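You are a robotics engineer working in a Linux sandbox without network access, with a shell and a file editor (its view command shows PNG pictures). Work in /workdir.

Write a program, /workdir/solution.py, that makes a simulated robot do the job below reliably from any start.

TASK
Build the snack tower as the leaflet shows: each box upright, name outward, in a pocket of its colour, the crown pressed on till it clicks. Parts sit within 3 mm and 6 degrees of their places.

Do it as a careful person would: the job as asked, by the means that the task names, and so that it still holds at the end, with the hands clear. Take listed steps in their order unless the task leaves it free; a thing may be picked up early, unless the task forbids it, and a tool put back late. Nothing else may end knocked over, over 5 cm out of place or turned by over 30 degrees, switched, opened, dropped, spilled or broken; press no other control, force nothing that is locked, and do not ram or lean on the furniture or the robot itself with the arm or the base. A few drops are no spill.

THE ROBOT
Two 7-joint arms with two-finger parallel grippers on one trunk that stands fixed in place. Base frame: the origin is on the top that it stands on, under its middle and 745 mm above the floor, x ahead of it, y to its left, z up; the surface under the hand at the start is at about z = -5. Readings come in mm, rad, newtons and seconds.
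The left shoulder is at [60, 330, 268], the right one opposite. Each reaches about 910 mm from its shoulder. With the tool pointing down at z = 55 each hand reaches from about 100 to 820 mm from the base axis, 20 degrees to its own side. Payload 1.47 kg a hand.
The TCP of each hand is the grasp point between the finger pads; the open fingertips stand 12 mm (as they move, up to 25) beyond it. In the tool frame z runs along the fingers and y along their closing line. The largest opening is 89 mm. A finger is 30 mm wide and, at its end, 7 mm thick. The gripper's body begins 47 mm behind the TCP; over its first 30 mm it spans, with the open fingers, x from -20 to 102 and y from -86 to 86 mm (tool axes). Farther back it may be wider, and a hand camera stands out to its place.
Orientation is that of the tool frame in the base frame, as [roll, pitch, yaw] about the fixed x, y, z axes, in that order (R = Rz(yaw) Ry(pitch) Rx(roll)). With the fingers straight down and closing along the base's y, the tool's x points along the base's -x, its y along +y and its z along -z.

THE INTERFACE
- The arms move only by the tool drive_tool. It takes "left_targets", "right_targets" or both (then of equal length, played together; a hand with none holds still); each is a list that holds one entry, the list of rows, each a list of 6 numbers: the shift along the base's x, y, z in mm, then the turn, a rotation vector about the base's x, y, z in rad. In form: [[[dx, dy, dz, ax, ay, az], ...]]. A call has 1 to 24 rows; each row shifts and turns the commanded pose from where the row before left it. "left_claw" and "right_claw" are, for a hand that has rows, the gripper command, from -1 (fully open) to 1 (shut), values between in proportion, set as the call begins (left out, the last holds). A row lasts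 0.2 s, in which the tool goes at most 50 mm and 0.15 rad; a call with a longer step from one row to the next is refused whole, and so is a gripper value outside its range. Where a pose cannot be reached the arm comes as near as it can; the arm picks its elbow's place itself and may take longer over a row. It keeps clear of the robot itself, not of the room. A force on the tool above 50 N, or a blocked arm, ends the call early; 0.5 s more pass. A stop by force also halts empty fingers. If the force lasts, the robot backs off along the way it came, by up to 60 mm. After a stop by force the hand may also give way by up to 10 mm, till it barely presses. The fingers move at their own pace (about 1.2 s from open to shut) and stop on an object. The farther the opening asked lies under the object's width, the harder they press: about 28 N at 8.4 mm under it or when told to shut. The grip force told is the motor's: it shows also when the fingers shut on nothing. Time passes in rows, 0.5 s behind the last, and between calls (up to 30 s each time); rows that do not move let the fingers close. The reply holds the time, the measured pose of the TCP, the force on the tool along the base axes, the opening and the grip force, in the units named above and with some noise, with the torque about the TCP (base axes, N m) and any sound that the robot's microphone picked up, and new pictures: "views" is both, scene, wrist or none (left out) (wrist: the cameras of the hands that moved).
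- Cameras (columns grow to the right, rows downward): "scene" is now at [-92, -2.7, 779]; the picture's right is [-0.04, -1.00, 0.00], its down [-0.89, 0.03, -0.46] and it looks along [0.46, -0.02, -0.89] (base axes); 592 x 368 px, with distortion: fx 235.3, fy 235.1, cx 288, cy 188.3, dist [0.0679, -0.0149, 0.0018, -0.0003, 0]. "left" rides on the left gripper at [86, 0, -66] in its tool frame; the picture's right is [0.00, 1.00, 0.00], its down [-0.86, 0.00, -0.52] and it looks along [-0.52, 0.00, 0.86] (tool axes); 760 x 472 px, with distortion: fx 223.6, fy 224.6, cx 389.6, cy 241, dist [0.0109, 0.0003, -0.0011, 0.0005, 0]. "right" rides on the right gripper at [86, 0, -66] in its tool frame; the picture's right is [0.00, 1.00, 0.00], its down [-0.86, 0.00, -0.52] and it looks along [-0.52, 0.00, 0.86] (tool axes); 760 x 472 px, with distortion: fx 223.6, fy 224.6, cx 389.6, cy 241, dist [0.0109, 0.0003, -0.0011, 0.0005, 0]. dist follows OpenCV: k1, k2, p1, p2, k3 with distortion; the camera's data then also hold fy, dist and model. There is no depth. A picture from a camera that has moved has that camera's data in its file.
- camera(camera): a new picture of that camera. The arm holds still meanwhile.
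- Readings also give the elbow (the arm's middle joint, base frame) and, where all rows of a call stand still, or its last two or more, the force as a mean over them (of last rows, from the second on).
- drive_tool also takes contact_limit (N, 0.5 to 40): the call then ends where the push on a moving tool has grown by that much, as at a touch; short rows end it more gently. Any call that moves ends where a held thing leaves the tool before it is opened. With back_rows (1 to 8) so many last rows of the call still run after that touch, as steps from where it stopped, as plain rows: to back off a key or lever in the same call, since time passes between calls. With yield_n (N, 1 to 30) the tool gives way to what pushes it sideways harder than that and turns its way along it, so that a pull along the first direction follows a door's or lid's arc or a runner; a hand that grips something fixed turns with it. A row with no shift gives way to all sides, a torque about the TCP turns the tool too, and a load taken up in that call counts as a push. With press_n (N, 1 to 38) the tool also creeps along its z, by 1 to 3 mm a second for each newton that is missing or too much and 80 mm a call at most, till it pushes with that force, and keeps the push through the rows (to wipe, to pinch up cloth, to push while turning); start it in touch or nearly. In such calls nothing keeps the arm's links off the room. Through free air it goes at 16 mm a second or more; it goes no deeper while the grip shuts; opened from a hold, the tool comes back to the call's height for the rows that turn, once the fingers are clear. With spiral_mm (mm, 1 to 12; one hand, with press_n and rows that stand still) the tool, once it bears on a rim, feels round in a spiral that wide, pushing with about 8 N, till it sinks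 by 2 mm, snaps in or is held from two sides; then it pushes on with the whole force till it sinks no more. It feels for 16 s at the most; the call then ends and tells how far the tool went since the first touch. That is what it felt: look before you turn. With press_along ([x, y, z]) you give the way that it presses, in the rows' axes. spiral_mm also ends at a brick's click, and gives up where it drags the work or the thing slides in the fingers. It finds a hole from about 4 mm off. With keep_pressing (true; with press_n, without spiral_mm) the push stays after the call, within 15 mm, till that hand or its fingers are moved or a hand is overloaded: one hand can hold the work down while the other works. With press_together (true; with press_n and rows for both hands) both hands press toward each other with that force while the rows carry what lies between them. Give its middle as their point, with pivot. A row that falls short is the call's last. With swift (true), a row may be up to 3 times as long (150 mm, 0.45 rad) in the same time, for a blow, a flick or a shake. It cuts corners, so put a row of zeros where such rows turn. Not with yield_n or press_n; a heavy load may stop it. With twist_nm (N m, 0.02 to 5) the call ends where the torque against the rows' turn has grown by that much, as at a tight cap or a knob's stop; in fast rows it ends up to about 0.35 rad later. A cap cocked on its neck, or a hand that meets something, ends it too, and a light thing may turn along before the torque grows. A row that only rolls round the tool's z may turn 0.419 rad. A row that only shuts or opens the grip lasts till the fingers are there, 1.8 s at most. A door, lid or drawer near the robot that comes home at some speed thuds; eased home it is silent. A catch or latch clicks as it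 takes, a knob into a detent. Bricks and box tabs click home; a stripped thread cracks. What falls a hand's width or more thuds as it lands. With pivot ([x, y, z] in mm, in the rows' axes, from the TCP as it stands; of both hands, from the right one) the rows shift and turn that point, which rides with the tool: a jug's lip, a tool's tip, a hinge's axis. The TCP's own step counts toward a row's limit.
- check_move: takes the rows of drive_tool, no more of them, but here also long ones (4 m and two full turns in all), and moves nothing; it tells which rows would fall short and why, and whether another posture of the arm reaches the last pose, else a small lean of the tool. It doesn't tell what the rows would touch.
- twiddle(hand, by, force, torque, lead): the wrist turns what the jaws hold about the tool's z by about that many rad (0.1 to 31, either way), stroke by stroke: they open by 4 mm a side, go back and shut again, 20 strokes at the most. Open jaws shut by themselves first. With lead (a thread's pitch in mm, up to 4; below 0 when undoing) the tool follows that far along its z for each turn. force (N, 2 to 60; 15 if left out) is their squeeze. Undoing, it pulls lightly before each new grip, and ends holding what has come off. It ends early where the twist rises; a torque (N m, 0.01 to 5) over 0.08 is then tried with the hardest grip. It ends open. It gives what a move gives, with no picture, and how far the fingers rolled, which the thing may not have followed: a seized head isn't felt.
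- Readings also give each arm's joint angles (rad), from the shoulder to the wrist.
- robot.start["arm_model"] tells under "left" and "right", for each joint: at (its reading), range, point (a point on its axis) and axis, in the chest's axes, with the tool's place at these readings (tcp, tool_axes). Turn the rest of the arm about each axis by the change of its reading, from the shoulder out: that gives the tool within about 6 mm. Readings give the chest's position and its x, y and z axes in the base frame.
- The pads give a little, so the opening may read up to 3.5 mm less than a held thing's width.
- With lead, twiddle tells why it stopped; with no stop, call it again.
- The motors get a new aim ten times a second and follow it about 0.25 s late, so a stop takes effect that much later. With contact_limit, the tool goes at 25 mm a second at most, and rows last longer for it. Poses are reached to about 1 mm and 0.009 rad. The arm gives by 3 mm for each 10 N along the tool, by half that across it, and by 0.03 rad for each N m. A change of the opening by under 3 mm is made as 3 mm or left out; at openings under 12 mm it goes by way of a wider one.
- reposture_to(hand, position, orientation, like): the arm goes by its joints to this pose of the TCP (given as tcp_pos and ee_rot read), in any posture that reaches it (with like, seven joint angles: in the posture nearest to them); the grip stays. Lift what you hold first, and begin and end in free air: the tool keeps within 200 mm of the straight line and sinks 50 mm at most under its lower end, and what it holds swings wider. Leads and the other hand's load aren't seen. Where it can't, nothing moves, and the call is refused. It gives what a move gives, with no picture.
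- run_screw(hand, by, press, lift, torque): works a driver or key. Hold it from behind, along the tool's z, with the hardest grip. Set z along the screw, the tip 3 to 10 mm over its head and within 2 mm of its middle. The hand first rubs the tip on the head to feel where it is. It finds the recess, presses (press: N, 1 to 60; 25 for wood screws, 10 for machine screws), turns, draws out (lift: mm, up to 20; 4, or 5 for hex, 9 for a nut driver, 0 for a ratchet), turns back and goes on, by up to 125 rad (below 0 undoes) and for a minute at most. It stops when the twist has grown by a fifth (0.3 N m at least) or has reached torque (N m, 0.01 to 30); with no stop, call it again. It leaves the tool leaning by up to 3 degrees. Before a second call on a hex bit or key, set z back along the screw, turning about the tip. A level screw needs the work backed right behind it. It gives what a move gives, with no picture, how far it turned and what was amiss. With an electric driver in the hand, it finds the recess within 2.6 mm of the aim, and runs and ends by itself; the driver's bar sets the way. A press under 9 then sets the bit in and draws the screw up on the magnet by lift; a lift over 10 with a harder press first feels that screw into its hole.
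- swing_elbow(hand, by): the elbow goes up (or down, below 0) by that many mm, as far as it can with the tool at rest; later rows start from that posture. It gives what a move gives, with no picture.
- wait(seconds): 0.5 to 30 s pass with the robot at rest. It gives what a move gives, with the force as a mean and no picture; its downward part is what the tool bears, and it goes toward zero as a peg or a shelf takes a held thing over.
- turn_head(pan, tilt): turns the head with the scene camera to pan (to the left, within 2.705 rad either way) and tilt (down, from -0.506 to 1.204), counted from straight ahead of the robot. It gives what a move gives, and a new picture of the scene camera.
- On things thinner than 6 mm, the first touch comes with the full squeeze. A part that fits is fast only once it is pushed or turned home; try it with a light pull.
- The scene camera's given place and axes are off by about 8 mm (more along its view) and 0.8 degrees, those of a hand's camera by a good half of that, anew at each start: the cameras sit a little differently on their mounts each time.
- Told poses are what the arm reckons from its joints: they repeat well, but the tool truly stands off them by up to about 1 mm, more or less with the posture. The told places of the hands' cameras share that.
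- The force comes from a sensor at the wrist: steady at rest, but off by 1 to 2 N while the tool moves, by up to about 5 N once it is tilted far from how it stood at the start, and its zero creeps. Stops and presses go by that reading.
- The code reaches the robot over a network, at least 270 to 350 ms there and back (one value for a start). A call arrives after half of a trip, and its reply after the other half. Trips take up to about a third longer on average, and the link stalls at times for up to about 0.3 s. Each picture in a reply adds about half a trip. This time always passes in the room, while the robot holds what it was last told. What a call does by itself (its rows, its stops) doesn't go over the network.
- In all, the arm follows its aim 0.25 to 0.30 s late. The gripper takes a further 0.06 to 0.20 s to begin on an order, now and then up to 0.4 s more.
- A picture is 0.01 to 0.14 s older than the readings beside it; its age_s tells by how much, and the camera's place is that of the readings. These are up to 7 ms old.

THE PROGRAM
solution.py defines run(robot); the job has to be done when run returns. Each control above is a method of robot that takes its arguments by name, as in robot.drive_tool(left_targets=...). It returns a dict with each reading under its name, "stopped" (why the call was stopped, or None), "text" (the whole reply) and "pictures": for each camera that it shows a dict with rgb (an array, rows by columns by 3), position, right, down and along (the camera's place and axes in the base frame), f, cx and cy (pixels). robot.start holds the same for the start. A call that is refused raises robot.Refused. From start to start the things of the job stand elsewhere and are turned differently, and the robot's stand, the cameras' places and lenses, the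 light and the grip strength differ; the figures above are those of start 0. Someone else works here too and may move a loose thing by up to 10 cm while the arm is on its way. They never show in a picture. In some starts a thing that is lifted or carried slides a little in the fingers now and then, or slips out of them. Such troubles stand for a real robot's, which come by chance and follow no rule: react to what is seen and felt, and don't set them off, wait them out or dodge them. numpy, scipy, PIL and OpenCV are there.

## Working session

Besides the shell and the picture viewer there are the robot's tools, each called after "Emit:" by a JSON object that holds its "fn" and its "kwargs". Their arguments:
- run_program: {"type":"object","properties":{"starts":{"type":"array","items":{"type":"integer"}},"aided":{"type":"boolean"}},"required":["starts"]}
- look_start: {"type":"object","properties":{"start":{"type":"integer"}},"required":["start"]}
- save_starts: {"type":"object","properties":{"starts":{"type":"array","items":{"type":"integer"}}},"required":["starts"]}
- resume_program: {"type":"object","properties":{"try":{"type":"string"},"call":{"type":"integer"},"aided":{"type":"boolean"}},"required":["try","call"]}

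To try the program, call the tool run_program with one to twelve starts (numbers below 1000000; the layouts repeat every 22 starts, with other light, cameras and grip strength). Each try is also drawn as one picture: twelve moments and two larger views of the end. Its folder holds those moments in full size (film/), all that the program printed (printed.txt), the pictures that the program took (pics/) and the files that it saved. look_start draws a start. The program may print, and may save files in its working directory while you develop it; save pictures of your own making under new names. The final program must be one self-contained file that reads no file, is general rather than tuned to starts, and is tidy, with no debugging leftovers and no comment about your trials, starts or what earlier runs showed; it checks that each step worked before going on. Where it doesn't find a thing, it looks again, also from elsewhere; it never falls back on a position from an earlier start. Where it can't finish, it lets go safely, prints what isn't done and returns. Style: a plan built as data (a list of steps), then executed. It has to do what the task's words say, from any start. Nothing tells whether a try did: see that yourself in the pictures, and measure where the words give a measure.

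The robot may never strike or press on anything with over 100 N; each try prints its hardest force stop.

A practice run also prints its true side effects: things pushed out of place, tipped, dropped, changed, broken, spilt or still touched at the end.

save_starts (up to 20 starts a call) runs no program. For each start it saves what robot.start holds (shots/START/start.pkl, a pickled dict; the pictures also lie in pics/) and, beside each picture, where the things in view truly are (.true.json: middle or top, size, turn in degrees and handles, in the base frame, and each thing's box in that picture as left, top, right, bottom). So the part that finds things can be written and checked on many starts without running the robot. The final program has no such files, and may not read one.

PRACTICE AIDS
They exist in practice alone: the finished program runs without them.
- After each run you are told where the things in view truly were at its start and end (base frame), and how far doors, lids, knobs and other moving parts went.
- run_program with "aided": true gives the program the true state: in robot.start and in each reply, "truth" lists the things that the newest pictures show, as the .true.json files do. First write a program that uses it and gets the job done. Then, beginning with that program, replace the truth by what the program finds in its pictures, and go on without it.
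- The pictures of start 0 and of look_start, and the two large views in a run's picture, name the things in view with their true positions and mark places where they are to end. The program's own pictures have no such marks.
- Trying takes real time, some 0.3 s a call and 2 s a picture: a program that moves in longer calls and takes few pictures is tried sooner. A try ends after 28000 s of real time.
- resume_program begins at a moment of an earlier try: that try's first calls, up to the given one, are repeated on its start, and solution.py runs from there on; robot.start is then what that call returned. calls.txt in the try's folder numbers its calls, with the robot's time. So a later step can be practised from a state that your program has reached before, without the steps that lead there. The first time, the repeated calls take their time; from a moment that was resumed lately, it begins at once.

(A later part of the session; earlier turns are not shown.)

Emit:
{"fn": "run_program", "kwargs": {"starts": [228,229,230,231,232,233,234,235,236,237,238,239]}}

```text
start 228: the program ran to its end; ended at 1189 s after 573 calls; force stops 0; side effects: none; picture: runs/048_start228/film.png
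truly, at the start (base frame, mm): tower base middle [273.0, -227.0, 14.0], turned -102.0 degrees; tower drum middle [421.0, 81.0, 46.0], turned 52.0 degrees; upper tier middle [430.0, -446.0, 39.0], turned -99.0 degrees; wafer snack box middle [142.0, -58.0, 36.0], turned 124.0 degrees; cracker snack box middle [495.0, 106.0, 36.0], turned -106.0 degrees; wafer snack box middle [153.0, -128.0, 36.0], turned 107.0 degrees; cracker snack box middle [125.0, 14.0, 36.0], turned -173.0 degrees; wafer snack box middle [431.0, -312.0, 36.0], turned -148.0 degrees; cracker snack box middle [412.0, -200.0, 36.0], turned 60.0 degrees; wafer snack box middle [423.0, -33.0, 36.0], turned 53.0 degrees; cracker snack box middle [220.0, -77.0, 36.0], turned 37.0 degrees; coconut snack box middle [265.0, 9.0, 29.0], turned 67.0 degrees; coconut snack box middle [219.0, 42.0, 29.0], turned 55.0 degrees; coconut snack box middle [416.0, -108.0, 29.0], turned 43.0 degrees; coconut snack box middle [202.0, 186.0, 29.0], turned -127.0 degrees; large ribbon hoop middle [209.0, -453.0, 17.0], turned -98.0 degrees
truly, at the end (base frame, mm): tower base middle [273.0, -227.0, 14.0], turned -102.0 degrees; tower drum middle [273.0, -227.0, 60.0], turned -12.0 degrees; upper tier middle [273.0, -227.0, 132.0], turned 78.0 degrees; wafer snack box middle [288.0, -160.0, 50.0], turned 167.0 degrees; cracker snack box middle [236.0, -170.0, 50.0], turned -148.0 degrees; wafer snack box middle [206.0, -212.0, 50.0], turned -103.0 degrees; cracker snack box middle [330.0, -190.0, 50.0], turned 122.0 degrees; wafer snack box middle [339.0, -241.0, 50.0], turned 78.0 degrees; cracker snack box middle [215.0, -263.0, 50.0], turned -57.0 degrees; wafer snack box middle [258.0, -293.0, 50.0], turned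 -13.0 degrees; cracker snack box middle [310.0, -284.0, 50.0], turned 33.0 degrees; coconut snack box middle [281.0, -191.0, 127.0], turned 168.0 degrees; coconut snack box middle [266.0, -263.0, 127.0], turned -12.0 degrees; coconut snack box middle [309.0, -234.0, 127.0], turned 77.0 degrees; coconut snack box middle [237.0, -219.0, 127.0], turned -102.0 degrees; large ribbon hoop middle [273.0, -232.0, 47.0], turned -13.0 degrees
The tower is built.

start 229: the program ran to its end; ended at 1376 s after 619 calls; force stops 0; side effects: none; picture: runs/048_start229/film.png
truly, at the start (base frame, mm): tower base middle [267.0, -334.0, 10.0], turned -5.0 degrees; tower drum middle [462.0, -349.0, 43.0], turned -175.0 degrees; upper tier middle [445.0, -539.0, 36.0], turned -94.0 degrees; wafer snack box middle [373.0, -39.0, 33.0], turned 138.0 degrees; cracker snack box middle [465.0, -119.0, 33.0], turned -31.0 degrees; wafer snack box middle [289.0, -34.0, 33.0], turned -9.0 degrees; cracker snack box middle [138.0, 18.0, 33.0], turned 153.0 degrees; wafer snack box middle [261.0, -86.0, 33.0], turned 107.0 degrees; cracker snack box middle [150.0, -157.0, 33.0], turned 55.0 degrees; wafer snack box middle [487.0, -189.0, 33.0], turned 166.0 degrees; cracker snack box middle [458.0, -56.0, 33.0], turned -114.0 degrees; coconut snack box middle [135.0, -222.0, 26.0], turned -125.0 degrees; coconut snack box middle [295.0, 30.0, 26.0], turned 44.0 degrees; coconut snack box middle [68.0, -109.0, 26.0], turned -132.0 degrees; coconut snack box middle [483.0, -266.0, 26.0], turned -6.0 degrees; large ribbon hoop middle [48.0, -520.0, 14.0], turned 179.0 degrees
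truly, at the end (base frame, mm): tower base middle [283.0, -334.0, 10.0], turned -5.0 degrees; tower drum middle [283.0, -334.0, 57.0], turned -95.0 degrees; upper tier middle [283.0, -334.0, 129.0], turned -96.0 degrees; wafer snack box middle [215.0, -328.0, 47.0], turned -95.0 degrees; cracker snack box middle [327.0, -387.0, 47.0], turned 40.0 degrees; wafer snack box middle [276.0, -402.0, 47.0], turned -6.0 degrees; cracker snack box middle [239.0, -282.0, 47.0], turned -140.0 degrees; wafer snack box middle [289.0, -266.0, 47.0], turned 175.0 degrees; cracker snack box middle [231.0, -377.0, 47.0], turned -50.0 degrees; wafer snack box middle [350.0, -340.0, 47.0], turned 85.0 degrees; cracker snack box middle [335.0, -291.0, 47.0], turned 130.0 degrees; coconut snack box middle [246.0, -330.0, 124.0], turned -96.0 degrees; coconut snack box middle [280.0, -371.0, 124.0], turned -6.0 degrees; coconut snack box middle [287.0, -297.0, 124.0], turned 174.0 degrees; coconut snack box middle [319.0, -338.0, 124.0], turned 84.0 degrees; large ribbon hoop middle [283.0, -341.0, 44.0], turned -5.0 degrees
fit large hoop: the large hoop does not stand as it did
fit tier: the tier does not stand as it did
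The tower is built.

start 230: the program ran to its end; ended at 1170 s after 566 calls; force stops 0; side effects: none; picture: runs/048_start230/film.png
truly, at the start (base frame, mm): tower base middle [232.0, -294.0, 14.0], turned -106.0 degrees; tower drum middle [429.0, -232.0, 47.0], turned -109.0 degrees; upper tier middle [313.0, -536.0, 40.0], turned 75.0 degrees; wafer snack box middle [297.0, -76.0, 37.0], turned 11.0 degrees; cracker snack box middle [238.0, -116.0, 37.0], turned -164.0 degrees; wafer snack box middle [10.0, -236.0, 37.0], turned 85.0 degrees; cracker snack box middle [293.0, -172.0, 37.0], turned -127.0 degrees; wafer snack box middle [156.0, -25.0, 37.0], turned 177.0 degrees; cracker snack box middle [145.0, -91.0, 37.0], turned 50.0 degrees; wafer snack box middle [281.0, 14.0, 37.0], turned 10.0 degrees; cracker snack box middle [409.0, -310.0, 37.0], turned 109.0 degrees; coconut snack box middle [135.0, 64.0, 30.0], turned -131.0 degrees; coconut snack box middle [56.0, -168.0, 30.0], turned -9.0 degrees; coconut snack box middle [353.0, -181.0, 30.0], turned -160.0 degrees; coconut snack box middle [440.0, -130.0, 30.0], turned -44.0 degrees; large ribbon hoop middle [98.0, -497.0, 18.0], turned -104.0 degrees
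truly, at the end (base frame, mm): tower base middle [275.0, -296.0, 14.0], turned -105.0 degrees; tower drum middle [275.0, -296.0, 61.0], turned -15.0 degrees; upper tier middle [275.0, -296.0, 133.0], turned 164.0 degrees; wafer snack box middle [341.0, -314.0, 51.0], turned 75.0 degrees; cracker snack box middle [242.0, -237.0, 51.0], turned -150.0 degrees; wafer snack box middle [256.0, -362.0, 51.0], turned -15.0 degrees; cracker snack box middle [216.0, -329.0, 51.0], turned -61.0 degrees; wafer snack box middle [210.0, -278.0, 51.0], turned -106.0 degrees; cracker snack box middle [335.0, -263.0, 51.0], turned 120.0 degrees; wafer snack box middle [293.0, -231.0, 51.0], turned 164.0 degrees; cracker snack box middle [309.0, -356.0, 51.0], turned 30.0 degrees; coconut snack box middle [311.0, -305.0, 128.0], turned 74.0 degrees; coconut snack box middle [240.0, -286.0, 128.0], turned -106.0 degrees; coconut snack box middle [266.0, -332.0, 128.0], turned -16.0 degrees; coconut snack box middle [285.0, -261.0, 128.0], turned 164.0 degrees; large ribbon hoop middle [273.0, -303.0, 48.0], turned -15.0 degrees
The tower is built.

start 231: the program ran to its end; ended at 1477 s after 692 calls; force stops 0; side effects: none; picture: runs/048_start231/film.png
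truly, at the start (base frame, mm): tower base middle [334.0, -9.0, 8.0], turned -79.0 degrees; tower drum middle [274.0, 124.0, 40.0], turned 104.0 degrees; upper tier middle [525.0, -149.0, 34.0], turned -76.0 degrees; wafer snack box middle [300.0, 213.0, 30.0], turned -39.0 degrees; cracker snack box middle [66.0, 110.0, 30.0], turned 37.0 degrees; wafer snack box middle [345.0, 351.0, 30.0], turned -156.0 degrees; cracker snack box middle [203.0, -95.0, 30.0], turned 101.0 degrees; wafer snack box middle [515.0, 29.0, 30.0], turned 69.0 degrees; cracker snack box middle [161.0, 10.0, 30.0], turned -88.0 degrees; wafer snack box middle [303.0, 283.0, 30.0], turned 35.0 degrees; cracker snack box middle [382.0, 443.0, 30.0], turned 123.0 degrees; coconut snack box middle [225.0, 241.0, 24.0], turned 16.0 degrees; coconut snack box middle [365.0, 139.0, 24.0], turned -65.0 degrees; coconut snack box middle [228.0, 369.0, 24.0], turned 34.0 degrees; coconut snack box middle [249.0, 193.0, 24.0], turned 115.0 degrees; large ribbon hoop middle [337.0, -221.0, 12.0], turned -83.0 degrees
truly, at the end (base frame, mm): tower base middle [335.0, -9.0, 8.0], turned -79.0 degrees; tower drum middle [335.0, -9.0, 54.0], turned 12.0 degrees; upper tier middle [335.0, -10.0, 127.0], turned -78.0 degrees; wafer snack box middle [401.0, 4.0, 44.0], turned 100.0 degrees; cracker snack box middle [372.0, 46.0, 44.0], turned 146.0 degrees; wafer snack box middle [323.0, 58.0, 44.0], turned -170.0 degrees; cracker snack box middle [391.0, -47.0, 44.0], turned 55.0 degrees; wafer snack box middle [268.0, -22.0, 44.0], turned -80.0 degrees; cracker snack box middle [296.0, -65.0, 44.0], turned -33.0 degrees; wafer snack box middle [347.0, -76.0, 44.0], turned 10.0 degrees; cracker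 snack box middle [278.0, 29.0, 44.0], turned -124.0 degrees; coconut snack box middle [371.0, -2.0, 122.0], turned 102.0 degrees; coconut snack box middle [300.0, -18.0, 122.0], turned -78.0 degrees; coconut snack box middle [328.0, 26.0, 122.0], turned -168.0 degrees; coconut snack box middle [343.0, -45.0, 122.0], turned 12.0 degrees; large ribbon hoop middle [330.0, -10.0, 42.0], turned -80.0 degrees
fit purple box: the purple box slipped out of the hand
The tower is built.

start 232: the program ran to its end; ended at 1267 s after 586 calls; force stops 0; side effects: none; picture: runs/048_start232/film.png
truly, at the start (base frame, mm): tower base middle [296.0, -307.0, 7.0], turned -87.0 degrees; tower drum middle [484.0, -147.0, 39.0], turned -22.0 degrees; upper tier middle [505.0, -460.0, 32.0], turned -88.0 degrees; wafer snack box middle [458.0, -338.0, 29.0], turned -178.0 degrees; cracker snack box middle [168.0, -172.0, 29.0], turned -2.0 degrees; wafer snack box middle [145.0, -245.0, 29.0], turned 11.0 degrees; cracker snack box middle [433.0, 102.0, 29.0], turned 173.0 degrees; wafer snack box middle [256.0, -56.0, 29.0], turned -13.0 degrees; cracker snack box middle [513.0, -288.0, 29.0], turned -115.0 degrees; wafer snack box middle [357.0, -62.0, 29.0], turned 99.0 degrees; cracker snack box middle [95.0, -36.0, 29.0], turned -138.0 degrees; coconut snack box middle [291.0, 22.0, 22.0], turned -146.0 degrees; coconut snack box middle [95.0, -198.0, 22.0], turned 116.0 degrees; coconut snack box middle [360.0, -134.0, 22.0], turned 104.0 degrees; coconut snack box middle [301.0, -130.0, 22.0], turned 177.0 degrees; large ribbon hoop middle [286.0, -516.0, 10.0], turned 87.0 degrees
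truly, at the end (base frame, mm): tower base middle [296.0, -307.0, 7.0], turned -87.0 degrees; upper tier middle [297.0, -308.0, 125.0], turned -177.0 degrees; wafer snack box middle [301.0, -376.0, 43.0], turned 4.0 degrees; cracker snack box middle [246.0, -262.0, 43.0], turned -132.0 degrees; wafer snack box middle [229.0, -311.0, 43.0], turned -87.0 degrees; cracker snack box middle [343.0, -257.0, 43.0], turned 138.0 degrees; wafer snack box middle [365.0, -303.0, 43.0], turned 93.0 degrees; cracker snack box middle [348.0, -353.0, 43.0], turned 48.0 degrees; wafer snack box middle [292.0, -240.0, 43.0], turned -177.0 degrees; cracker snack box middle [251.0, -358.0, 43.0], turned -42.0 degrees; coconut snack box middle [260.0, -310.0, 120.0], turned -87.0 degrees; coconut snack box middle [334.0, -307.0, 120.0], turned 93.0 degrees; coconut snack box middle [296.0, -271.0, 120.0], turned -178.0 degrees; coconut snack box middle [299.0, -344.0, 120.0], turned 3.0 degrees; large ribbon hoop middle [297.0, -301.0, 40.0], turned -177.0 degrees; small ribbon hoop middle [297.0, -303.0, 118.0], turned -176.0 degrees
fit small hoop: the small hoop does not stand as it did
The tower is built.

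start 233: the program ran to its end; ended at 1295 s after 594 calls; force stops 0; side effects: none; picture: runs/048_start233/film.png
truly, at the start (base frame, mm): tower base middle [342.0, -83.0, 6.0], turned -92.0 degrees; tower drum middle [423.0, 197.0, 39.0], turned -21.0 degrees; upper tier middle [475.0, -290.0, 32.0], turned -89.0 degrees; wafer snack box middle [534.0, -88.0, 28.0], turned -72.0 degrees; cracker snack box middle [314.0, 208.0, 28.0], turned -10.0 degrees; wafer snack box middle [210.0, -28.0, 28.0], turned 65.0 degrees; cracker snack box middle [526.0, 108.0, 28.0], turned -176.0 degrees; wafer snack box middle [96.0, 128.0, 28.0], turned 170.0 degrees; cracker snack box middle [260.0, 105.0, 28.0], turned -160.0 degrees; wafer snack box middle [344.0, 93.0, 28.0], turned 25.0 degrees; cracker snack box middle [195.0, 151.0, 28.0], turned -79.0 degrees; coconut snack box middle [233.0, 212.0, 22.0], turned -17.0 degrees; coconut snack box middle [402.0, 88.0, 22.0], turned 117.0 degrees; coconut snack box middle [439.0, 271.0, 22.0], turned -70.0 degrees; coconut snack box middle [551.0, 247.0, 22.0], turned 114.0 degrees; large ribbon hoop middle [248.0, -325.0, 10.0], turned -79.0 degrees
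truly, at the end (base frame, mm): tower base middle [343.0, -83.0, 6.0], turned -92.0 degrees; tower drum middle [343.0, -83.0, 53.0], turned 88.0 degrees; upper tier middle [343.0, -83.0, 125.0], turned 88.0 degrees; wafer snack box middle [344.0, -15.0, 42.0], turned 178.0 degrees; cracker snack box middle [392.0, -36.0, 42.0], turned 133.0 degrees; wafer snack box middle [411.0, -84.0, 42.0], turned 89.0 degrees; cracker snack box middle [296.0, -34.0, 42.0], turned -137.0 degrees; wafer snack box middle [274.0, -81.0, 42.0], turned -91.0 degrees; cracker snack box middle [294.0, -129.0, 42.0], turned -47.0 degrees; wafer snack box middle [340.0, -150.0, 42.0], turned -1.0 degrees; cracker snack box middle [389.0, -132.0, 42.0], turned 43.0 degrees; coconut snack box middle [307.0, -82.0, 120.0], turned -92.0 degrees; coconut snack box middle [380.0, -85.0, 120.0], turned 88.0 degrees; coconut snack box middle [344.0, -46.0, 120.0], turned 178.0 degrees; coconut snack box middle [342.0, -120.0, 120.0], turned -2.0 degrees; large ribbon hoop middle [337.0, -81.0, 40.0], turned -91.0 degrees
fit small hoop: the small hoop does not stand as it did
The tower is built.

start 234: the program ran to its end; ended at 1171 s after 541 calls; force stops 0; side effects: none; picture: runs/048_start234/film.png
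truly, at the start (base frame, mm): tower base middle [298.0, -273.0, 7.0], turned -100.0 degrees; tower drum middle [422.0, 49.0, 40.0], turned 113.0 degrees; upper tier middle [439.0, -486.0, 33.0], turned -96.0 degrees; wafer snack box middle [463.0, -234.0, 30.0], turned -100.0 degrees; cracker snack box middle [303.0, -129.0, 30.0], turned -25.0 degrees; wafer snack box middle [340.0, -44.0, 30.0], turned -123.0 degrees; cracker snack box middle [79.0, -184.0, 30.0], turned 67.0 degrees; wafer snack box middle [117.0, 43.0, 30.0], turned 60.0 degrees; cracker snack box middle [243.0, 82.0, 30.0], turned -11.0 degrees; wafer snack box middle [171.0, 124.0, 30.0], turned -11.0 degrees; cracker snack box middle [146.0, -64.0, 30.0], turned 122.0 degrees; coconut snack box middle [210.0, 29.0, 23.0], turned 158.0 degrees; coconut snack box middle [165.0, -152.0, 23.0], turned -84.0 degrees; coconut snack box middle [346.0, 78.0, 23.0], turned 8.0 degrees; coconut snack box middle [397.0, -110.0, 23.0], turned 6.0 degrees; large ribbon hoop middle [211.0, -523.0, 11.0], turned -121.0 degrees
truly, at the end (base frame, mm): tower base middle [298.0, -273.0, 7.0], turned -100.0 degrees; tower drum middle [298.0, -273.0, 54.0], turned 170.0 degrees; upper tier middle [299.0, -273.0, 126.0], turned -10.0 degrees; wafer snack box middle [366.0, -285.0, 44.0], turned 80.0 degrees; cracker snack box middle [354.0, -233.0, 44.0], turned 125.0 degrees; wafer snack box middle [310.0, -206.0, 44.0], turned 170.0 degrees; cracker snack box middle [258.0, -218.0, 44.0], turned -145.0 degrees; wafer snack box middle [231.0, -261.0, 44.0], turned -100.0 degrees; cracker snack box middle [338.0, -329.0, 44.0], turned 35.0 degrees; wafer snack box middle [286.0, -341.0, 44.0], turned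 -10.0 degrees; cracker snack box middle [243.0, -313.0, 44.0], turned -55.0 degrees; coconut snack box middle [263.0, -266.0, 121.0], turned -100.0 degrees; coconut snack box middle [306.0, -236.0, 121.0], turned 170.0 degrees; coconut snack box middle [293.0, -309.0, 121.0], turned -10.0 degrees; coconut snack box middle [335.0, -279.0, 121.0], turned 80.0 degrees; large ribbon hoop middle [297.0, -279.0, 41.0], turned -10.0 degrees
The tower is built.

start 235: the program ran to its end; ended at 1273 s after 577 calls; force stops 0; side effects: none; picture: runs/048_start235/film.png
truly, at the start (base frame, mm): tower base middle [329.0, -87.0, 7.0], turned -78.0 degrees; tower drum middle [498.0, 59.0, 39.0], turned -72.0 degrees; upper tier middle [520.0, -247.0, 33.0], turned -84.0 degrees; wafer snack box middle [401.0, -221.0, 29.0], turned 163.0 degrees; cracker snack box middle [426.0, 288.0, 29.0], turned 119.0 degrees; wafer snack box middle [309.0, 87.0, 29.0], turned 122.0 degrees; cracker snack box middle [267.0, 181.0, 29.0], turned 68.0 degrees; wafer snack box middle [522.0, -20.0, 29.0], turned 7.0 degrees; cracker snack box middle [76.0, 182.0, 29.0], turned -15.0 degrees; wafer snack box middle [474.0, -95.0, 29.0], turned -171.0 degrees; cracker snack box middle [545.0, -94.0, 29.0], turned 54.0 degrees; coconut snack box middle [315.0, 224.0, 23.0], turned -62.0 degrees; coconut snack box middle [129.0, 40.0, 23.0], turned 135.0 degrees; coconut snack box middle [388.0, 152.0, 23.0], turned -134.0 degrees; coconut snack box middle [397.0, 66.0, 23.0], turned 157.0 degrees; large ribbon hoop middle [230.0, -329.0, 11.0], turned 94.0 degrees
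truly, at the end (base frame, mm): tower base middle [329.0, -87.0, 7.0], turned -78.0 degrees; tower drum middle [329.0, -86.0, 53.0], turned -168.0 degrees; upper tier middle [329.0, -86.0, 126.0], turned -168.0 degrees; wafer snack box middle [262.0, -101.0, 43.0], turned -79.0 degrees; cracker snack box middle [291.0, -143.0, 43.0], turned -33.0 degrees; wafer snack box middle [395.0, -73.0, 43.0], turned 102.0 degrees; cracker snack box middle [366.0, -30.0, 43.0], turned 147.0 degrees; wafer snack box middle [342.0, -153.0, 43.0], turned 12.0 degrees; cracker snack box middle [385.0, -123.0, 43.0], turned 57.0 degrees; wafer snack box middle [315.0, -20.0, 43.0], turned -168.0 degrees; cracker snack box middle [271.0, -50.0, 43.0], turned -124.0 degrees; coconut snack box middle [322.0, -51.0, 121.0], turned -168.0 degrees; coconut snack box middle [337.0, -122.0, 121.0], turned 12.0 degrees; coconut snack box middle [293.0, -94.0, 121.0], turned -78.0 degrees; coconut snack box middle [365.0, -78.0, 121.0], turned 102.0 degrees; large ribbon hoop middle [323.0, -87.0, 41.0], turned -78.0 degrees
fit large hoop: the large hoop slipped out of the hand
fit tier: the tier slipped out of the hand
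The tower is built.

start 236: the program ran to its end; ended at 1216 s after 596 calls; force stops 0; side effects: none; picture: runs/048_start236/film.png
truly, at the start (base frame, mm): tower base middle [298.0, -111.0, 15.0], turned -87.0 degrees; tower drum middle [443.0, 14.0, 47.0], turned -81.0 degrees; upper tier middle [475.0, -284.0, 40.0], turned -82.0 degrees; wafer snack box middle [77.0, -85.0, 37.0], turned -16.0 degrees; cracker snack box middle [366.0, 248.0, 37.0], turned 96.0 degrees; wafer snack box middle [262.0, 161.0, 37.0], turned 70.0 degrees; cracker snack box middle [429.0, 142.0, 37.0], turned 84.0 degrees; wafer snack box middle [436.0, 205.0, 37.0], turned -148.0 degrees; cracker snack box middle [262.0, 88.0, 37.0], turned 110.0 degrees; wafer snack box middle [467.0, -153.0, 37.0], turned -16.0 degrees; cracker snack box middle [203.0, 88.0, 37.0], turned 168.0 degrees; coconut snack box middle [298.0, 243.0, 30.0], turned 110.0 degrees; coconut snack box middle [358.0, 52.0, 30.0], turned -55.0 degrees; coconut snack box middle [161.0, -155.0, 30.0], turned -16.0 degrees; coconut snack box middle [606.0, 191.0, 30.0], turned -9.0 degrees; large ribbon hoop middle [289.0, -331.0, 18.0], turned -83.0 degrees
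truly, at the end (base frame, mm): tower base middle [298.0, -111.0, 15.0], turned -87.0 degrees; tower drum middle [298.0, -110.0, 61.0], turned -177.0 degrees; upper tier middle [298.0, -110.0, 133.0], turned 3.0 degrees; wafer snack box middle [294.0, -43.0, 51.0], turned -177.0 degrees; cracker snack box middle [343.0, -59.0, 51.0], turned 139.0 degrees; wafer snack box middle [366.0, -107.0, 51.0], turned 93.0 degrees; cracker snack box middle [248.0, -66.0, 51.0], turned -131.0 degrees; wafer snack box middle [231.0, -115.0, 51.0], turned -87.0 degrees; cracker snack box middle [254.0, -162.0, 51.0], turned -42.0 degrees; wafer snack box middle [302.0, -178.0, 51.0], turned 4.0 degrees; cracker snack box middle [349.0, -155.0, 51.0], turned 49.0 degrees; coconut snack box middle [297.0, -74.0, 128.0], turned -177.0 degrees; coconut snack box middle [262.0, -112.0, 128.0], turned -87.0 degrees; coconut snack box middle [335.0, -108.0, 128.0], turned 93.0 degrees; coconut snack box middle [300.0, -147.0, 128.0], turned 3.0 degrees; large ribbon hoop middle [292.0, -111.0, 48.0], turned -86.0 degrees
The tower is built.

start 237: the program ran to its end; ended at 1142 s after 536 calls; force stops 0; side effects: none; picture: runs/048_start237/film.png
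truly, at the start (base frame, mm): tower base middle [319.0, -302.0, 7.0], turned 107.0 degrees; tower drum middle [496.0, -271.0, 39.0], turned 2.0 degrees; upper tier middle [573.0, -413.0, 33.0], turned -75.0 degrees; wafer snack box middle [477.0, -145.0, 29.0], turned -121.0 degrees; cracker snack box middle [416.0, -84.0, 29.0], turned -89.0 degrees; wafer snack box middle [286.0, -16.0, 29.0], turned -51.0 degrees; cracker snack box middle [91.0, 75.0, 29.0], turned 171.0 degrees; wafer snack box middle [241.0, 36.0, 29.0], turned 44.0 degrees; cracker snack box middle [470.0, -43.0, 29.0], turned 67.0 degrees; wafer snack box middle [68.0, -103.0, 29.0], turned -122.0 degrees; cracker snack box middle [531.0, -196.0, 29.0], turned 19.0 degrees; coconut snack box middle [142.0, -187.0, 23.0], turned -103.0 degrees; coconut snack box middle [263.0, -108.0, 23.0], turned 80.0 degrees; coconut snack box middle [543.0, -120.0, 23.0], turned -139.0 degrees; coconut snack box middle [329.0, -121.0, 23.0], turned -90.0 degrees; large ribbon hoop middle [405.0, -530.0, 11.0], turned -78.0 degrees
truly, at the end (base frame, mm): tower base middle [319.0, -302.0, 7.0], turned 107.0 degrees; tower drum middle [319.0, -302.0, 53.0], turned 16.0 degrees; upper tier middle [319.0, -303.0, 126.0], turned 16.0 degrees; wafer snack box middle [384.0, -282.0, 43.0], turned 107.0 degrees; cracker snack box middle [379.0, -335.0, 43.0], turned 62.0 degrees; wafer snack box middle [299.0, -237.0, 43.0], turned -163.0 degrees; cracker snack box middle [287.0, -363.0, 43.0], turned -28.0 degrees; wafer snack box middle [339.0, -367.0, 43.0], turned 17.0 degrees; cracker snack box middle [259.0, -271.0, 43.0], turned -118.0 degrees; wafer snack box middle [253.0, -322.0, 43.0], turned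 -74.0 degrees; cracker snack box middle [351.0, -243.0, 43.0], turned 152.0 degrees; coconut snack box middle [308.0, -268.0, 121.0], turned -164.0 degrees; coconut snack box middle [354.0, -293.0, 121.0], turned 106.0 degrees; coconut snack box middle [329.0, -337.0, 121.0], turned 16.0 degrees; coconut snack box middle [284.0, -313.0, 121.0], turned -74.0 degrees; large ribbon hoop middle [317.0, -297.0, 41.0], turned -163.0 degrees
fit small hoop: the small hoop does not stand as it did
The tower is built.

start 238: the program ran to its end; ended at 1247 s after 587 calls; force stops 0; side effects: none; picture: runs/048_start238/film.png
truly, at the start (base frame, mm): tower base middle [242.0, -159.0, 14.0], turned -105.0 degrees; tower drum middle [453.0, -59.0, 46.0], turned 99.0 degrees; upper tier middle [423.0, -369.0, 40.0], turned -102.0 degrees; wafer snack box middle [255.0, 166.0, 36.0], turned -128.0 degrees; cracker snack box middle [365.0, 211.0, 36.0], turned -149.0 degrees; wafer snack box middle [293.0, 12.0, 36.0], turned 157.0 degrees; cracker snack box middle [478.0, 201.0, 36.0], turned 97.0 degrees; wafer snack box middle [396.0, 66.0, 36.0], turned 64.0 degrees; cracker snack box middle [473.0, -132.0, 36.0], turned 172.0 degrees; wafer snack box middle [109.0, 19.0, 36.0], turned -173.0 degrees; cracker snack box middle [353.0, 115.0, 36.0], turned 100.0 degrees; coconut snack box middle [211.0, 35.0, 30.0], turned 115.0 degrees; coconut snack box middle [239.0, 111.0, 30.0], turned 172.0 degrees; coconut snack box middle [492.0, 114.0, 30.0], turned -4.0 degrees; coconut snack box middle [170.0, -14.0, 30.0], turned -12.0 degrees; large ribbon hoop middle [239.0, -375.0, 18.0], turned -99.0 degrees
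truly, at the end (base frame, mm): tower base middle [242.0, -159.0, 14.0], turned -105.0 degrees; tower drum middle [242.0, -159.0, 60.0], turned 75.0 degrees; upper tier middle [242.0, -159.0, 133.0], turned -105.0 degrees; wafer snack box middle [308.0, -176.0, 50.0], turned 75.0 degrees; cracker snack box middle [208.0, -99.0, 50.0], turned -150.0 degrees; wafer snack box middle [223.0, -225.0, 50.0], turned -15.0 degrees; cracker snack box middle [300.0, -125.0, 50.0], turned 120.0 degrees; wafer snack box middle [260.0, -94.0, 50.0], turned 165.0 degrees; cracker snack box middle [276.0, -218.0, 50.0], turned 30.0 degrees; wafer snack box middle [176.0, -141.0, 50.0], turned -105.0 degrees; cracker snack box middle [184.0, -193.0, 50.0], turned -60.0 degrees; coconut snack box middle [234.0, -194.0, 128.0], turned -15.0 degrees; coconut snack box middle [278.0, -169.0, 128.0], turned 75.0 degrees; coconut snack box middle [252.0, -124.0, 128.0], turned 165.0 degrees; coconut snack box middle [207.0, -150.0, 128.0], turned -105.0 degrees; large ribbon hoop middle [237.0, -158.0, 48.0], turned -105.0 degrees
fit purple box: the purple box slipped out of the hand
The tower is built.

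start 239: the program ran to its end; ended at 1213 s after 563 calls; force stops 0; side effects: none; picture: runs/048_start239/film.png
truly, at the start (base frame, mm): tower base middle [335.0, -1.0, 11.0], turned -82.0 degrees; tower drum middle [504.0, 128.0, 43.0], turned 3.0 degrees; upper tier middle [522.0, -189.0, 36.0], turned -87.0 degrees; wafer snack box middle [136.0, 71.0, 33.0], turned 82.0 degrees; cracker snack box middle [381.0, 166.0, 33.0], turned -104.0 degrees; wafer snack box middle [225.0, 225.0, 33.0], turned -100.0 degrees; cracker snack box middle [85.0, 148.0, 33.0], turned 20.0 degrees; wafer snack box middle [410.0, 295.0, 33.0], turned 171.0 degrees; cracker snack box middle [169.0, -48.0, 33.0], turned -78.0 degrees; wafer snack box middle [257.0, 144.0, 33.0], turned 137.0 degrees; cracker snack box middle [305.0, 319.0, 33.0], turned -3.0 degrees; coconut snack box middle [237.0, 301.0, 26.0], turned 106.0 degrees; coconut snack box middle [426.0, 366.0, 26.0], turned 131.0 degrees; coconut snack box middle [524.0, 22.0, 26.0], turned -127.0 degrees; coconut snack box middle [279.0, 219.0, 26.0], turned 54.0 degrees; large ribbon hoop middle [304.0, -245.0, 14.0], turned -86.0 degrees
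truly, at the end (base frame, mm): tower base middle [335.0, -1.0, 11.0], turned -82.0 degrees; tower drum middle [336.0, -1.0, 57.0], turned 98.0 degrees; upper tier middle [336.0, -1.0, 129.0], turned -83.0 degrees; wafer snack box middle [402.0, 8.0, 47.0], turned 98.0 degrees; cracker snack box middle [389.0, -42.0, 47.0], turned 53.0 degrees; wafer snack box middle [326.0, 66.0, 47.0], turned -172.0 degrees; cracker snack box middle [376.0, 53.0, 47.0], turned 143.0 degrees; wafer snack box middle [345.0, -68.0, 47.0], turned 8.0 degrees; cracker snack box middle [294.0, -55.0, 47.0], turned -37.0 degrees; wafer snack box middle [269.0, -10.0, 47.0], turned -82.0 degrees; cracker snack box middle [281.0, 40.0, 47.0], turned -128.0 degrees; coconut snack box middle [332.0, 35.0, 124.0], turned -173.0 degrees; coconut snack box middle [341.0, -37.0, 124.0], turned 7.0 degrees; coconut snack box middle [373.0, 3.0, 124.0], turned 98.0 degrees; coconut snack box middle [300.0, -6.0, 124.0], turned -83.0 degrees; large ribbon hoop middle [330.0, -2.0, 44.0], turned -82.0 degrees
The tower is built.
```

```bash
cd /workdir; cd dev; cat fin2.py; OMP_NUM_THREADS=1 timeout 570 python fin2.py 048
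```

```text
# close-ups + offsets of the finished towers of final-build runs: fin2.py RUN [views]
from d import *
np.set_printoptions(precision=1)
ims=[]
for d in sorted(glob.glob(f'/workdir/runs/{sys.argv[1]}_start*'),key=lambda d:int(d.split('start')[-1])):
    if 'is built' not in open(d+'/printed.txt').read():print(d,'NOT BUILT');continue
    R=Plain(d.split('/')[-1]);sc=R.scene();sc.map_table();[sc.fence_in(t,75) for t in sc.known()];pl=Planner(sc);b=sc.the('base')
    m=pl.base_shift()
    if m:sc.move(b,m.goal.pose)
    sc.move(b,pl.base_front())
    for st in PLAN:
        if st.action=='fit':
            for t in sc.named(st.part):
                s=sc.free_seats(st)[0];sc.move(t,sc.seat_pose(s));t.parent,t.seat,t.faced=sc.the(st.on),s,True
    V=[R.view(n) for n in R.N[-3:]];ok=sc.find_tower(V);sc.track(sc.the('tier'),V,loose(1,1,1));o=[]
    for nm in('large hoop','small hoop','crown','topper'):
        t=sc.the(nm);sc.move(t,sc.seat_pose(t.seat));kids=[k for k in sc.things if k.parent is t]
        for k in kids:k.parent=None
        g=sc.track(t,V,loose(1.7,3,1.5,.7),facing=True);w=twist_between(sc.seat_pose(t.seat),t.pose)
        o.append('%s%s %.1f z%.1f tilt%.0f yaw%.0f'%(nm[:5],'' if g else ' LOST',length(w[:2]),w[2],length(w[3:5])/DEG,w[5]/DEG))
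    print(d.split('start')[-1],ok,' | '.join(o),flush=True)
    b=b.pose;c=b[:3,3]+135*Z
    for v in sorted(V,key=lambda v:(v.eye[:3,3]-c)@b[:3,1])[:int(sys.argv[2]) if sys.argv[2:] else 1]:
        w=unit(v.eye[:3,3]-c);ex=unit(np.cross(Z,w));ey=np.cross(w,ex)
        im=ortho(v,c-95*ey,ex,ey,140,215,1.9,0);cv2.putText(im,d.split('start')[-1],(3,14),0,.5,(0,0,255),1);ims.append(im)
mont(ims,'/tmp/a.png',cols=6 if len(ims)>8 else 4,flip=False)
228 True large 1.7 z-0.4 tilt0 yaw-1 | small 0.2 z0.1 tilt0 yaw0 | crown 0.4 z0.0 tilt0 yaw0 | toppe 0.1 z-0.2 tilt2 yaw0
229 True large 1.1 z0.8 tilt0 yaw-0 | small 1.1 z0.3 tilt0 yaw-0 | crown 0.2 z-0.0 tilt0 yaw-0 | toppe 0.5 z-0.5 tilt2 yaw-1
230 True large 0.3 z-0.1 tilt0 yaw0 | small 1.9 z0.8 tilt1 yaw1 | crown 0.2 z-0.1 tilt0 yaw-0 | toppe 0.4 z-0.2 tilt3 yaw1
231 True large 1.0 z1.4 tilt0 yaw-0 | small 1.5 z0.4 tilt0 yaw-0 | crown 0.4 z-0.1 tilt0 yaw0 | toppe 0.3 z-0.6 tilt2 yaw-1
232 True large 0.5 z-0.1 tilt0 yaw0 | small 0.8 z0.1 tilt0 yaw0 | crown 0.5 z0.0 tilt0 yaw-0 | toppe 0.5 z-0.5 tilt2 yaw-0
233 True large 0.8 z1.7 tilt0 yaw-1 | small 2.1 z0.5 tilt0 yaw-0 | crown 0.2 z-0.0 tilt0 yaw-0 | toppe 0.4 z-0.6 tilt3 yaw-0
234 True large 0.3 z-0.2 tilt0 yaw-0 | small 0.7 z0.5 tilt0 yaw1 | crown 0.5 z0.1 tilt0 yaw0 | toppe 0.3 z-0.5 tilt2 yaw0
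235 True large 0.7 z1.6 tilt1 yaw-1 | small 1.8 z0.8 tilt0 yaw1 | crown 0.3 z-0.1 tilt0 yaw-0 | toppe 0.3 z-0.6 tilt3 yaw1
236 True large 1.4 z1.0 tilt0 yaw-0 | small 0.8 z0.3 tilt0 yaw1 | crown 0.2 z0.0 tilt0 yaw0 | toppe 0.4 z-0.4 tilt3 yaw0
237 True large 0.5 z-1.6 tilt0 yaw-1 | small 1.2 z0.1 tilt0 yaw-0 | crown 0.4 z0.1 tilt0 yaw-0 | toppe 0.3 z-0.0 tilt3 yaw0
238 True large 0.9 z1.8 tilt0 yaw0 | small 1.8 z0.6 tilt0 yaw1 | crown 0.1 z-0.1 tilt0 yaw0 | toppe 0.2 z-0.4 tilt3 yaw-0
```

```bash
cd /workdir/dev; OMP_NUM_THREADS=1 timeout 570 python fin2.py 048 | tail -1
```

```text
239 True large 1.1 z0.6 tilt0 yaw-0 | small 1.4 z0.4 tilt0 yaw1 | crown 0.4 z-0.2 tilt0 yaw0 | toppe 0.3 z-0.9 tilt3 yaw-0
```

View /tmp/a.png

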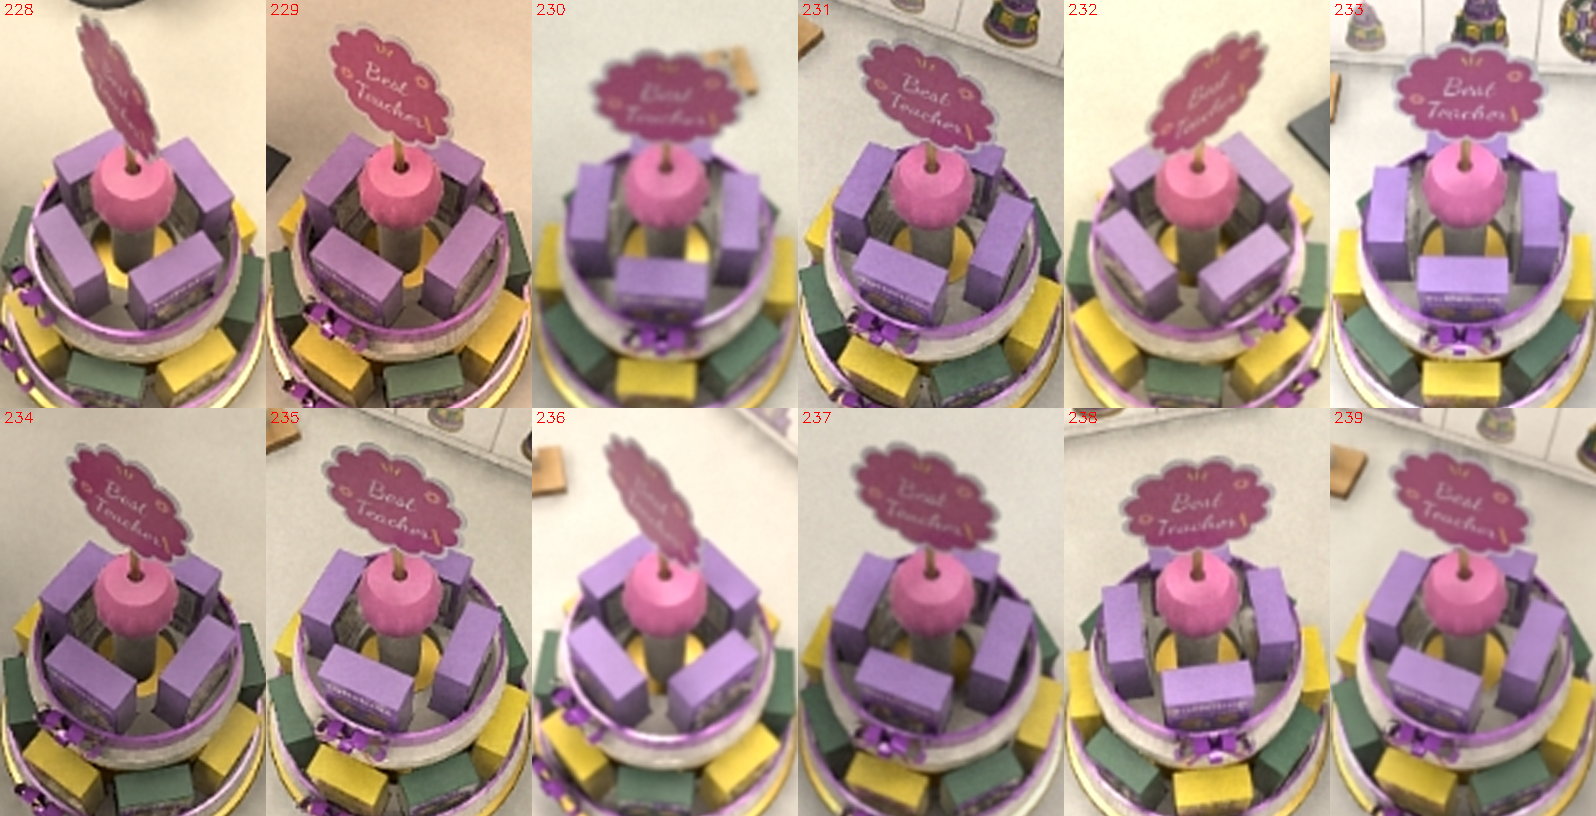

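```bash
cd /workdir; cat dev/err.py; ls runs/048_start228 runs/048_start228/film | head -30; for r in runs/0{19,22,25,28,33,34,36,37,38,43,47,48}_*; do if [ -f $r/trace.txt ]; then grep -h "!! fit.*slipped" $r/trace.txt | cut -c4-; else grep -h "^fit.*slipped" $r/printed.txt; fi; done | cut -d: -f2 | sort | uniq -c; ls -d runs/0{19,22,25,28,33,34,36,37,38,43,47,48}_* | wc -l
```

```text
# my base / tier estimate minus truth through a run
from d import *
np.set_printoptions(precision=1)
for d in sorted(glob.glob(f'/workdir/runs/{sys.argv[1]}*')):
    R=Run(d.split('/')[-1]);o=[];last=None
    for n in range(22,len(R.V)):
        st=R.V[n]['state']
        if st['done']==last or st['done'] not in(3,5,6,8,9,11,13):continue
        T={x['name']:truepose(x) for x in R.V[n]['truth']}
        if 'tower base' not in T:continue
        last=st['done'];r=[]
        for i,nm in ((0,'tower base'),(1,'upper tier'))[:1+(last>8)]:
            if nm in T:e=xyzw(st['things'][i]['pose'])-xyzw(T[nm]);e[3]=(e[3]+45)%90-45;r.append(' '.join('%.1f'%x for x in e[:4]))
        o.append(f'{last}:'+' / '.join(r))
    print(d.split('_')[-1],' | '.join(o))
runs/048_start228:
cal.pkl
calls.txt
film
film.png
pics
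printed.txt
solution.py

runs/048_start228/film:
00_0s.png
01_41s.png
02_97s.png
03_155s.png
04_220s.png
05_306s.png
06_381s.png
07_528s.png
08_734s.png
09_951s.png
10_1055s.png
11_1189s.png
      4  the crown slipped out of the hand
      4  the drum slipped out of the hand
     13  the green box slipped out of the hand
      4  the large hoop slipped out of the hand
     11  the purple box slipped out of the hand
      4  the small hoop slipped out of the hand
      3  the tier slipped out of the hand
      2  the topper slipped out of the hand
     11  the yellow box slipped out of the hand
134
```

```bash
cd /workdir; grep -l "topper slipped" runs/*/trace.txt runs/0{38,43,48}_*/printed.txt | while read f; do echo $f $(grep -c "topper" <(grep '!!' $f)) $(grep -h "The tower is\|Not done" $f | cut -c1-50); done; tail -12 runs/027_start0/solution.py | cut -c1-200; cat dev/t66.py
```

```text
runs/027_start1/trace.txt 7 !! Not done: fit topper, centre topper, inspect cr
runs/027_start12/trace.txt 1 !! The tower is built.
runs/027_start13/trace.txt 7 !! Not done: fit topper, centre topper, inspect cr
runs/027_start14/trace.txt 7 !! Not done: fit topper, centre topper, inspect cr
runs/027_start17/trace.txt 7 !! Not done: fit topper, centre topper, inspect cr
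runs/027_start2/trace.txt 7 !! Not done: fit topper, centre topper, inspect cr
runs/027_start21/trace.txt 7 !! Not done: fit topper, centre topper, inspect cr
runs/027_start3/trace.txt 7 !! Not done: fit topper, centre topper, inspect cr
runs/027_start5/trace.txt 7 !! Not done: fit topper, centre topper, inspect cr
runs/028_start22/trace.txt 1 !! The tower is built.
runs/029_start44/trace.txt 11 !! Not done: fit topper, centre topper, inspect cr
runs/029_start45/trace.txt 11 !! Not done: fit topper, centre topper, inspect cr
runs/029_start47/trace.txt 6 !! The tower is built.
runs/029_start52/trace.txt 11 !! Not done: fit topper, centre topper, inspect cr
runs/029_start58/trace.txt 10 !! The tower is built.
runs/035_start100/trace.txt 4 !! The tower is built.
runs/035_start88/trace.txt 1 !! The tower is built.
runs/035_start89/trace.txt 9 !! The tower is built.
runs/035_start90/trace.txt 11 !! Not done: fit topper, centre topper, inspect cr
runs/035_start91/trace.txt 1 !! The tower is built.
runs/035_start92/trace.txt 6 !! The tower is built.
runs/035_start93/trace.txt 1 !! The tower is built.
runs/035_start94/trace.txt 1 !! The tower is built.
runs/035_start97/trace.txt 1 !! The tower is built.
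runs/035_start99/trace.txt 1 !! The tower is built.
runs/038_start202/printed.txt 0 The tower is built.
def _go(self,joints):
    f=_DR['at']
    if f is None or not self.load:return _go0(self,joints)
    _DR['at']=None;q=self.joints;_go0(self,q+f*(joints-q))
    _release(self,20*unit(arm_at(self.side,q+(f+.05)*(joints-q))[0][:3,3]-arm_at(self.side,q+f*(joints-q))[0][:3,3]))
Builder.put,Arm.go=_put,_go
def _found(r,c,s,t,views,spots):
    _p('   SEARCH',t.name,[v.n for v in views],None if t.pose is None else (t.pose[:3,3],'up',t.pose[2,:3].round(2).tolist(),t.seat and t.seat.turned,t.faced))
_wrap(Scene,'search',_found)
SEED,LIFT,ATTEMPTS=0,.4,6
DROPS={'drum':.35,'tier':.4,'crown':.7,'topper':1}
PLAN[:]=[s for s in PLAN if 'box' not in s.part and 'hoop' not in s.part and (s.action!='inspect' or s.part=='crown')]
import glob,cv2,numpy as np
r=[]
for d in glob.glob('/workdir/shots/*')+glob.glob('/workdir/runs/02[589]_*'):
    n=int(d.split('/')[-1].split('start')[-1])
    for s in ('left','right'):
        I=cv2.imread(f'{d}/pics/000_{s}.png')
        if I is not None:r.append((int(np.median(I[:280,:,1])),round(100*(I[:280].min(-1)>250).mean()),n,n%22,s[0]))
r=sorted(set(r));print(len(r),r[:6],r[-14:],np.percentile([x[0] for x in r],[25,50,75]))
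```

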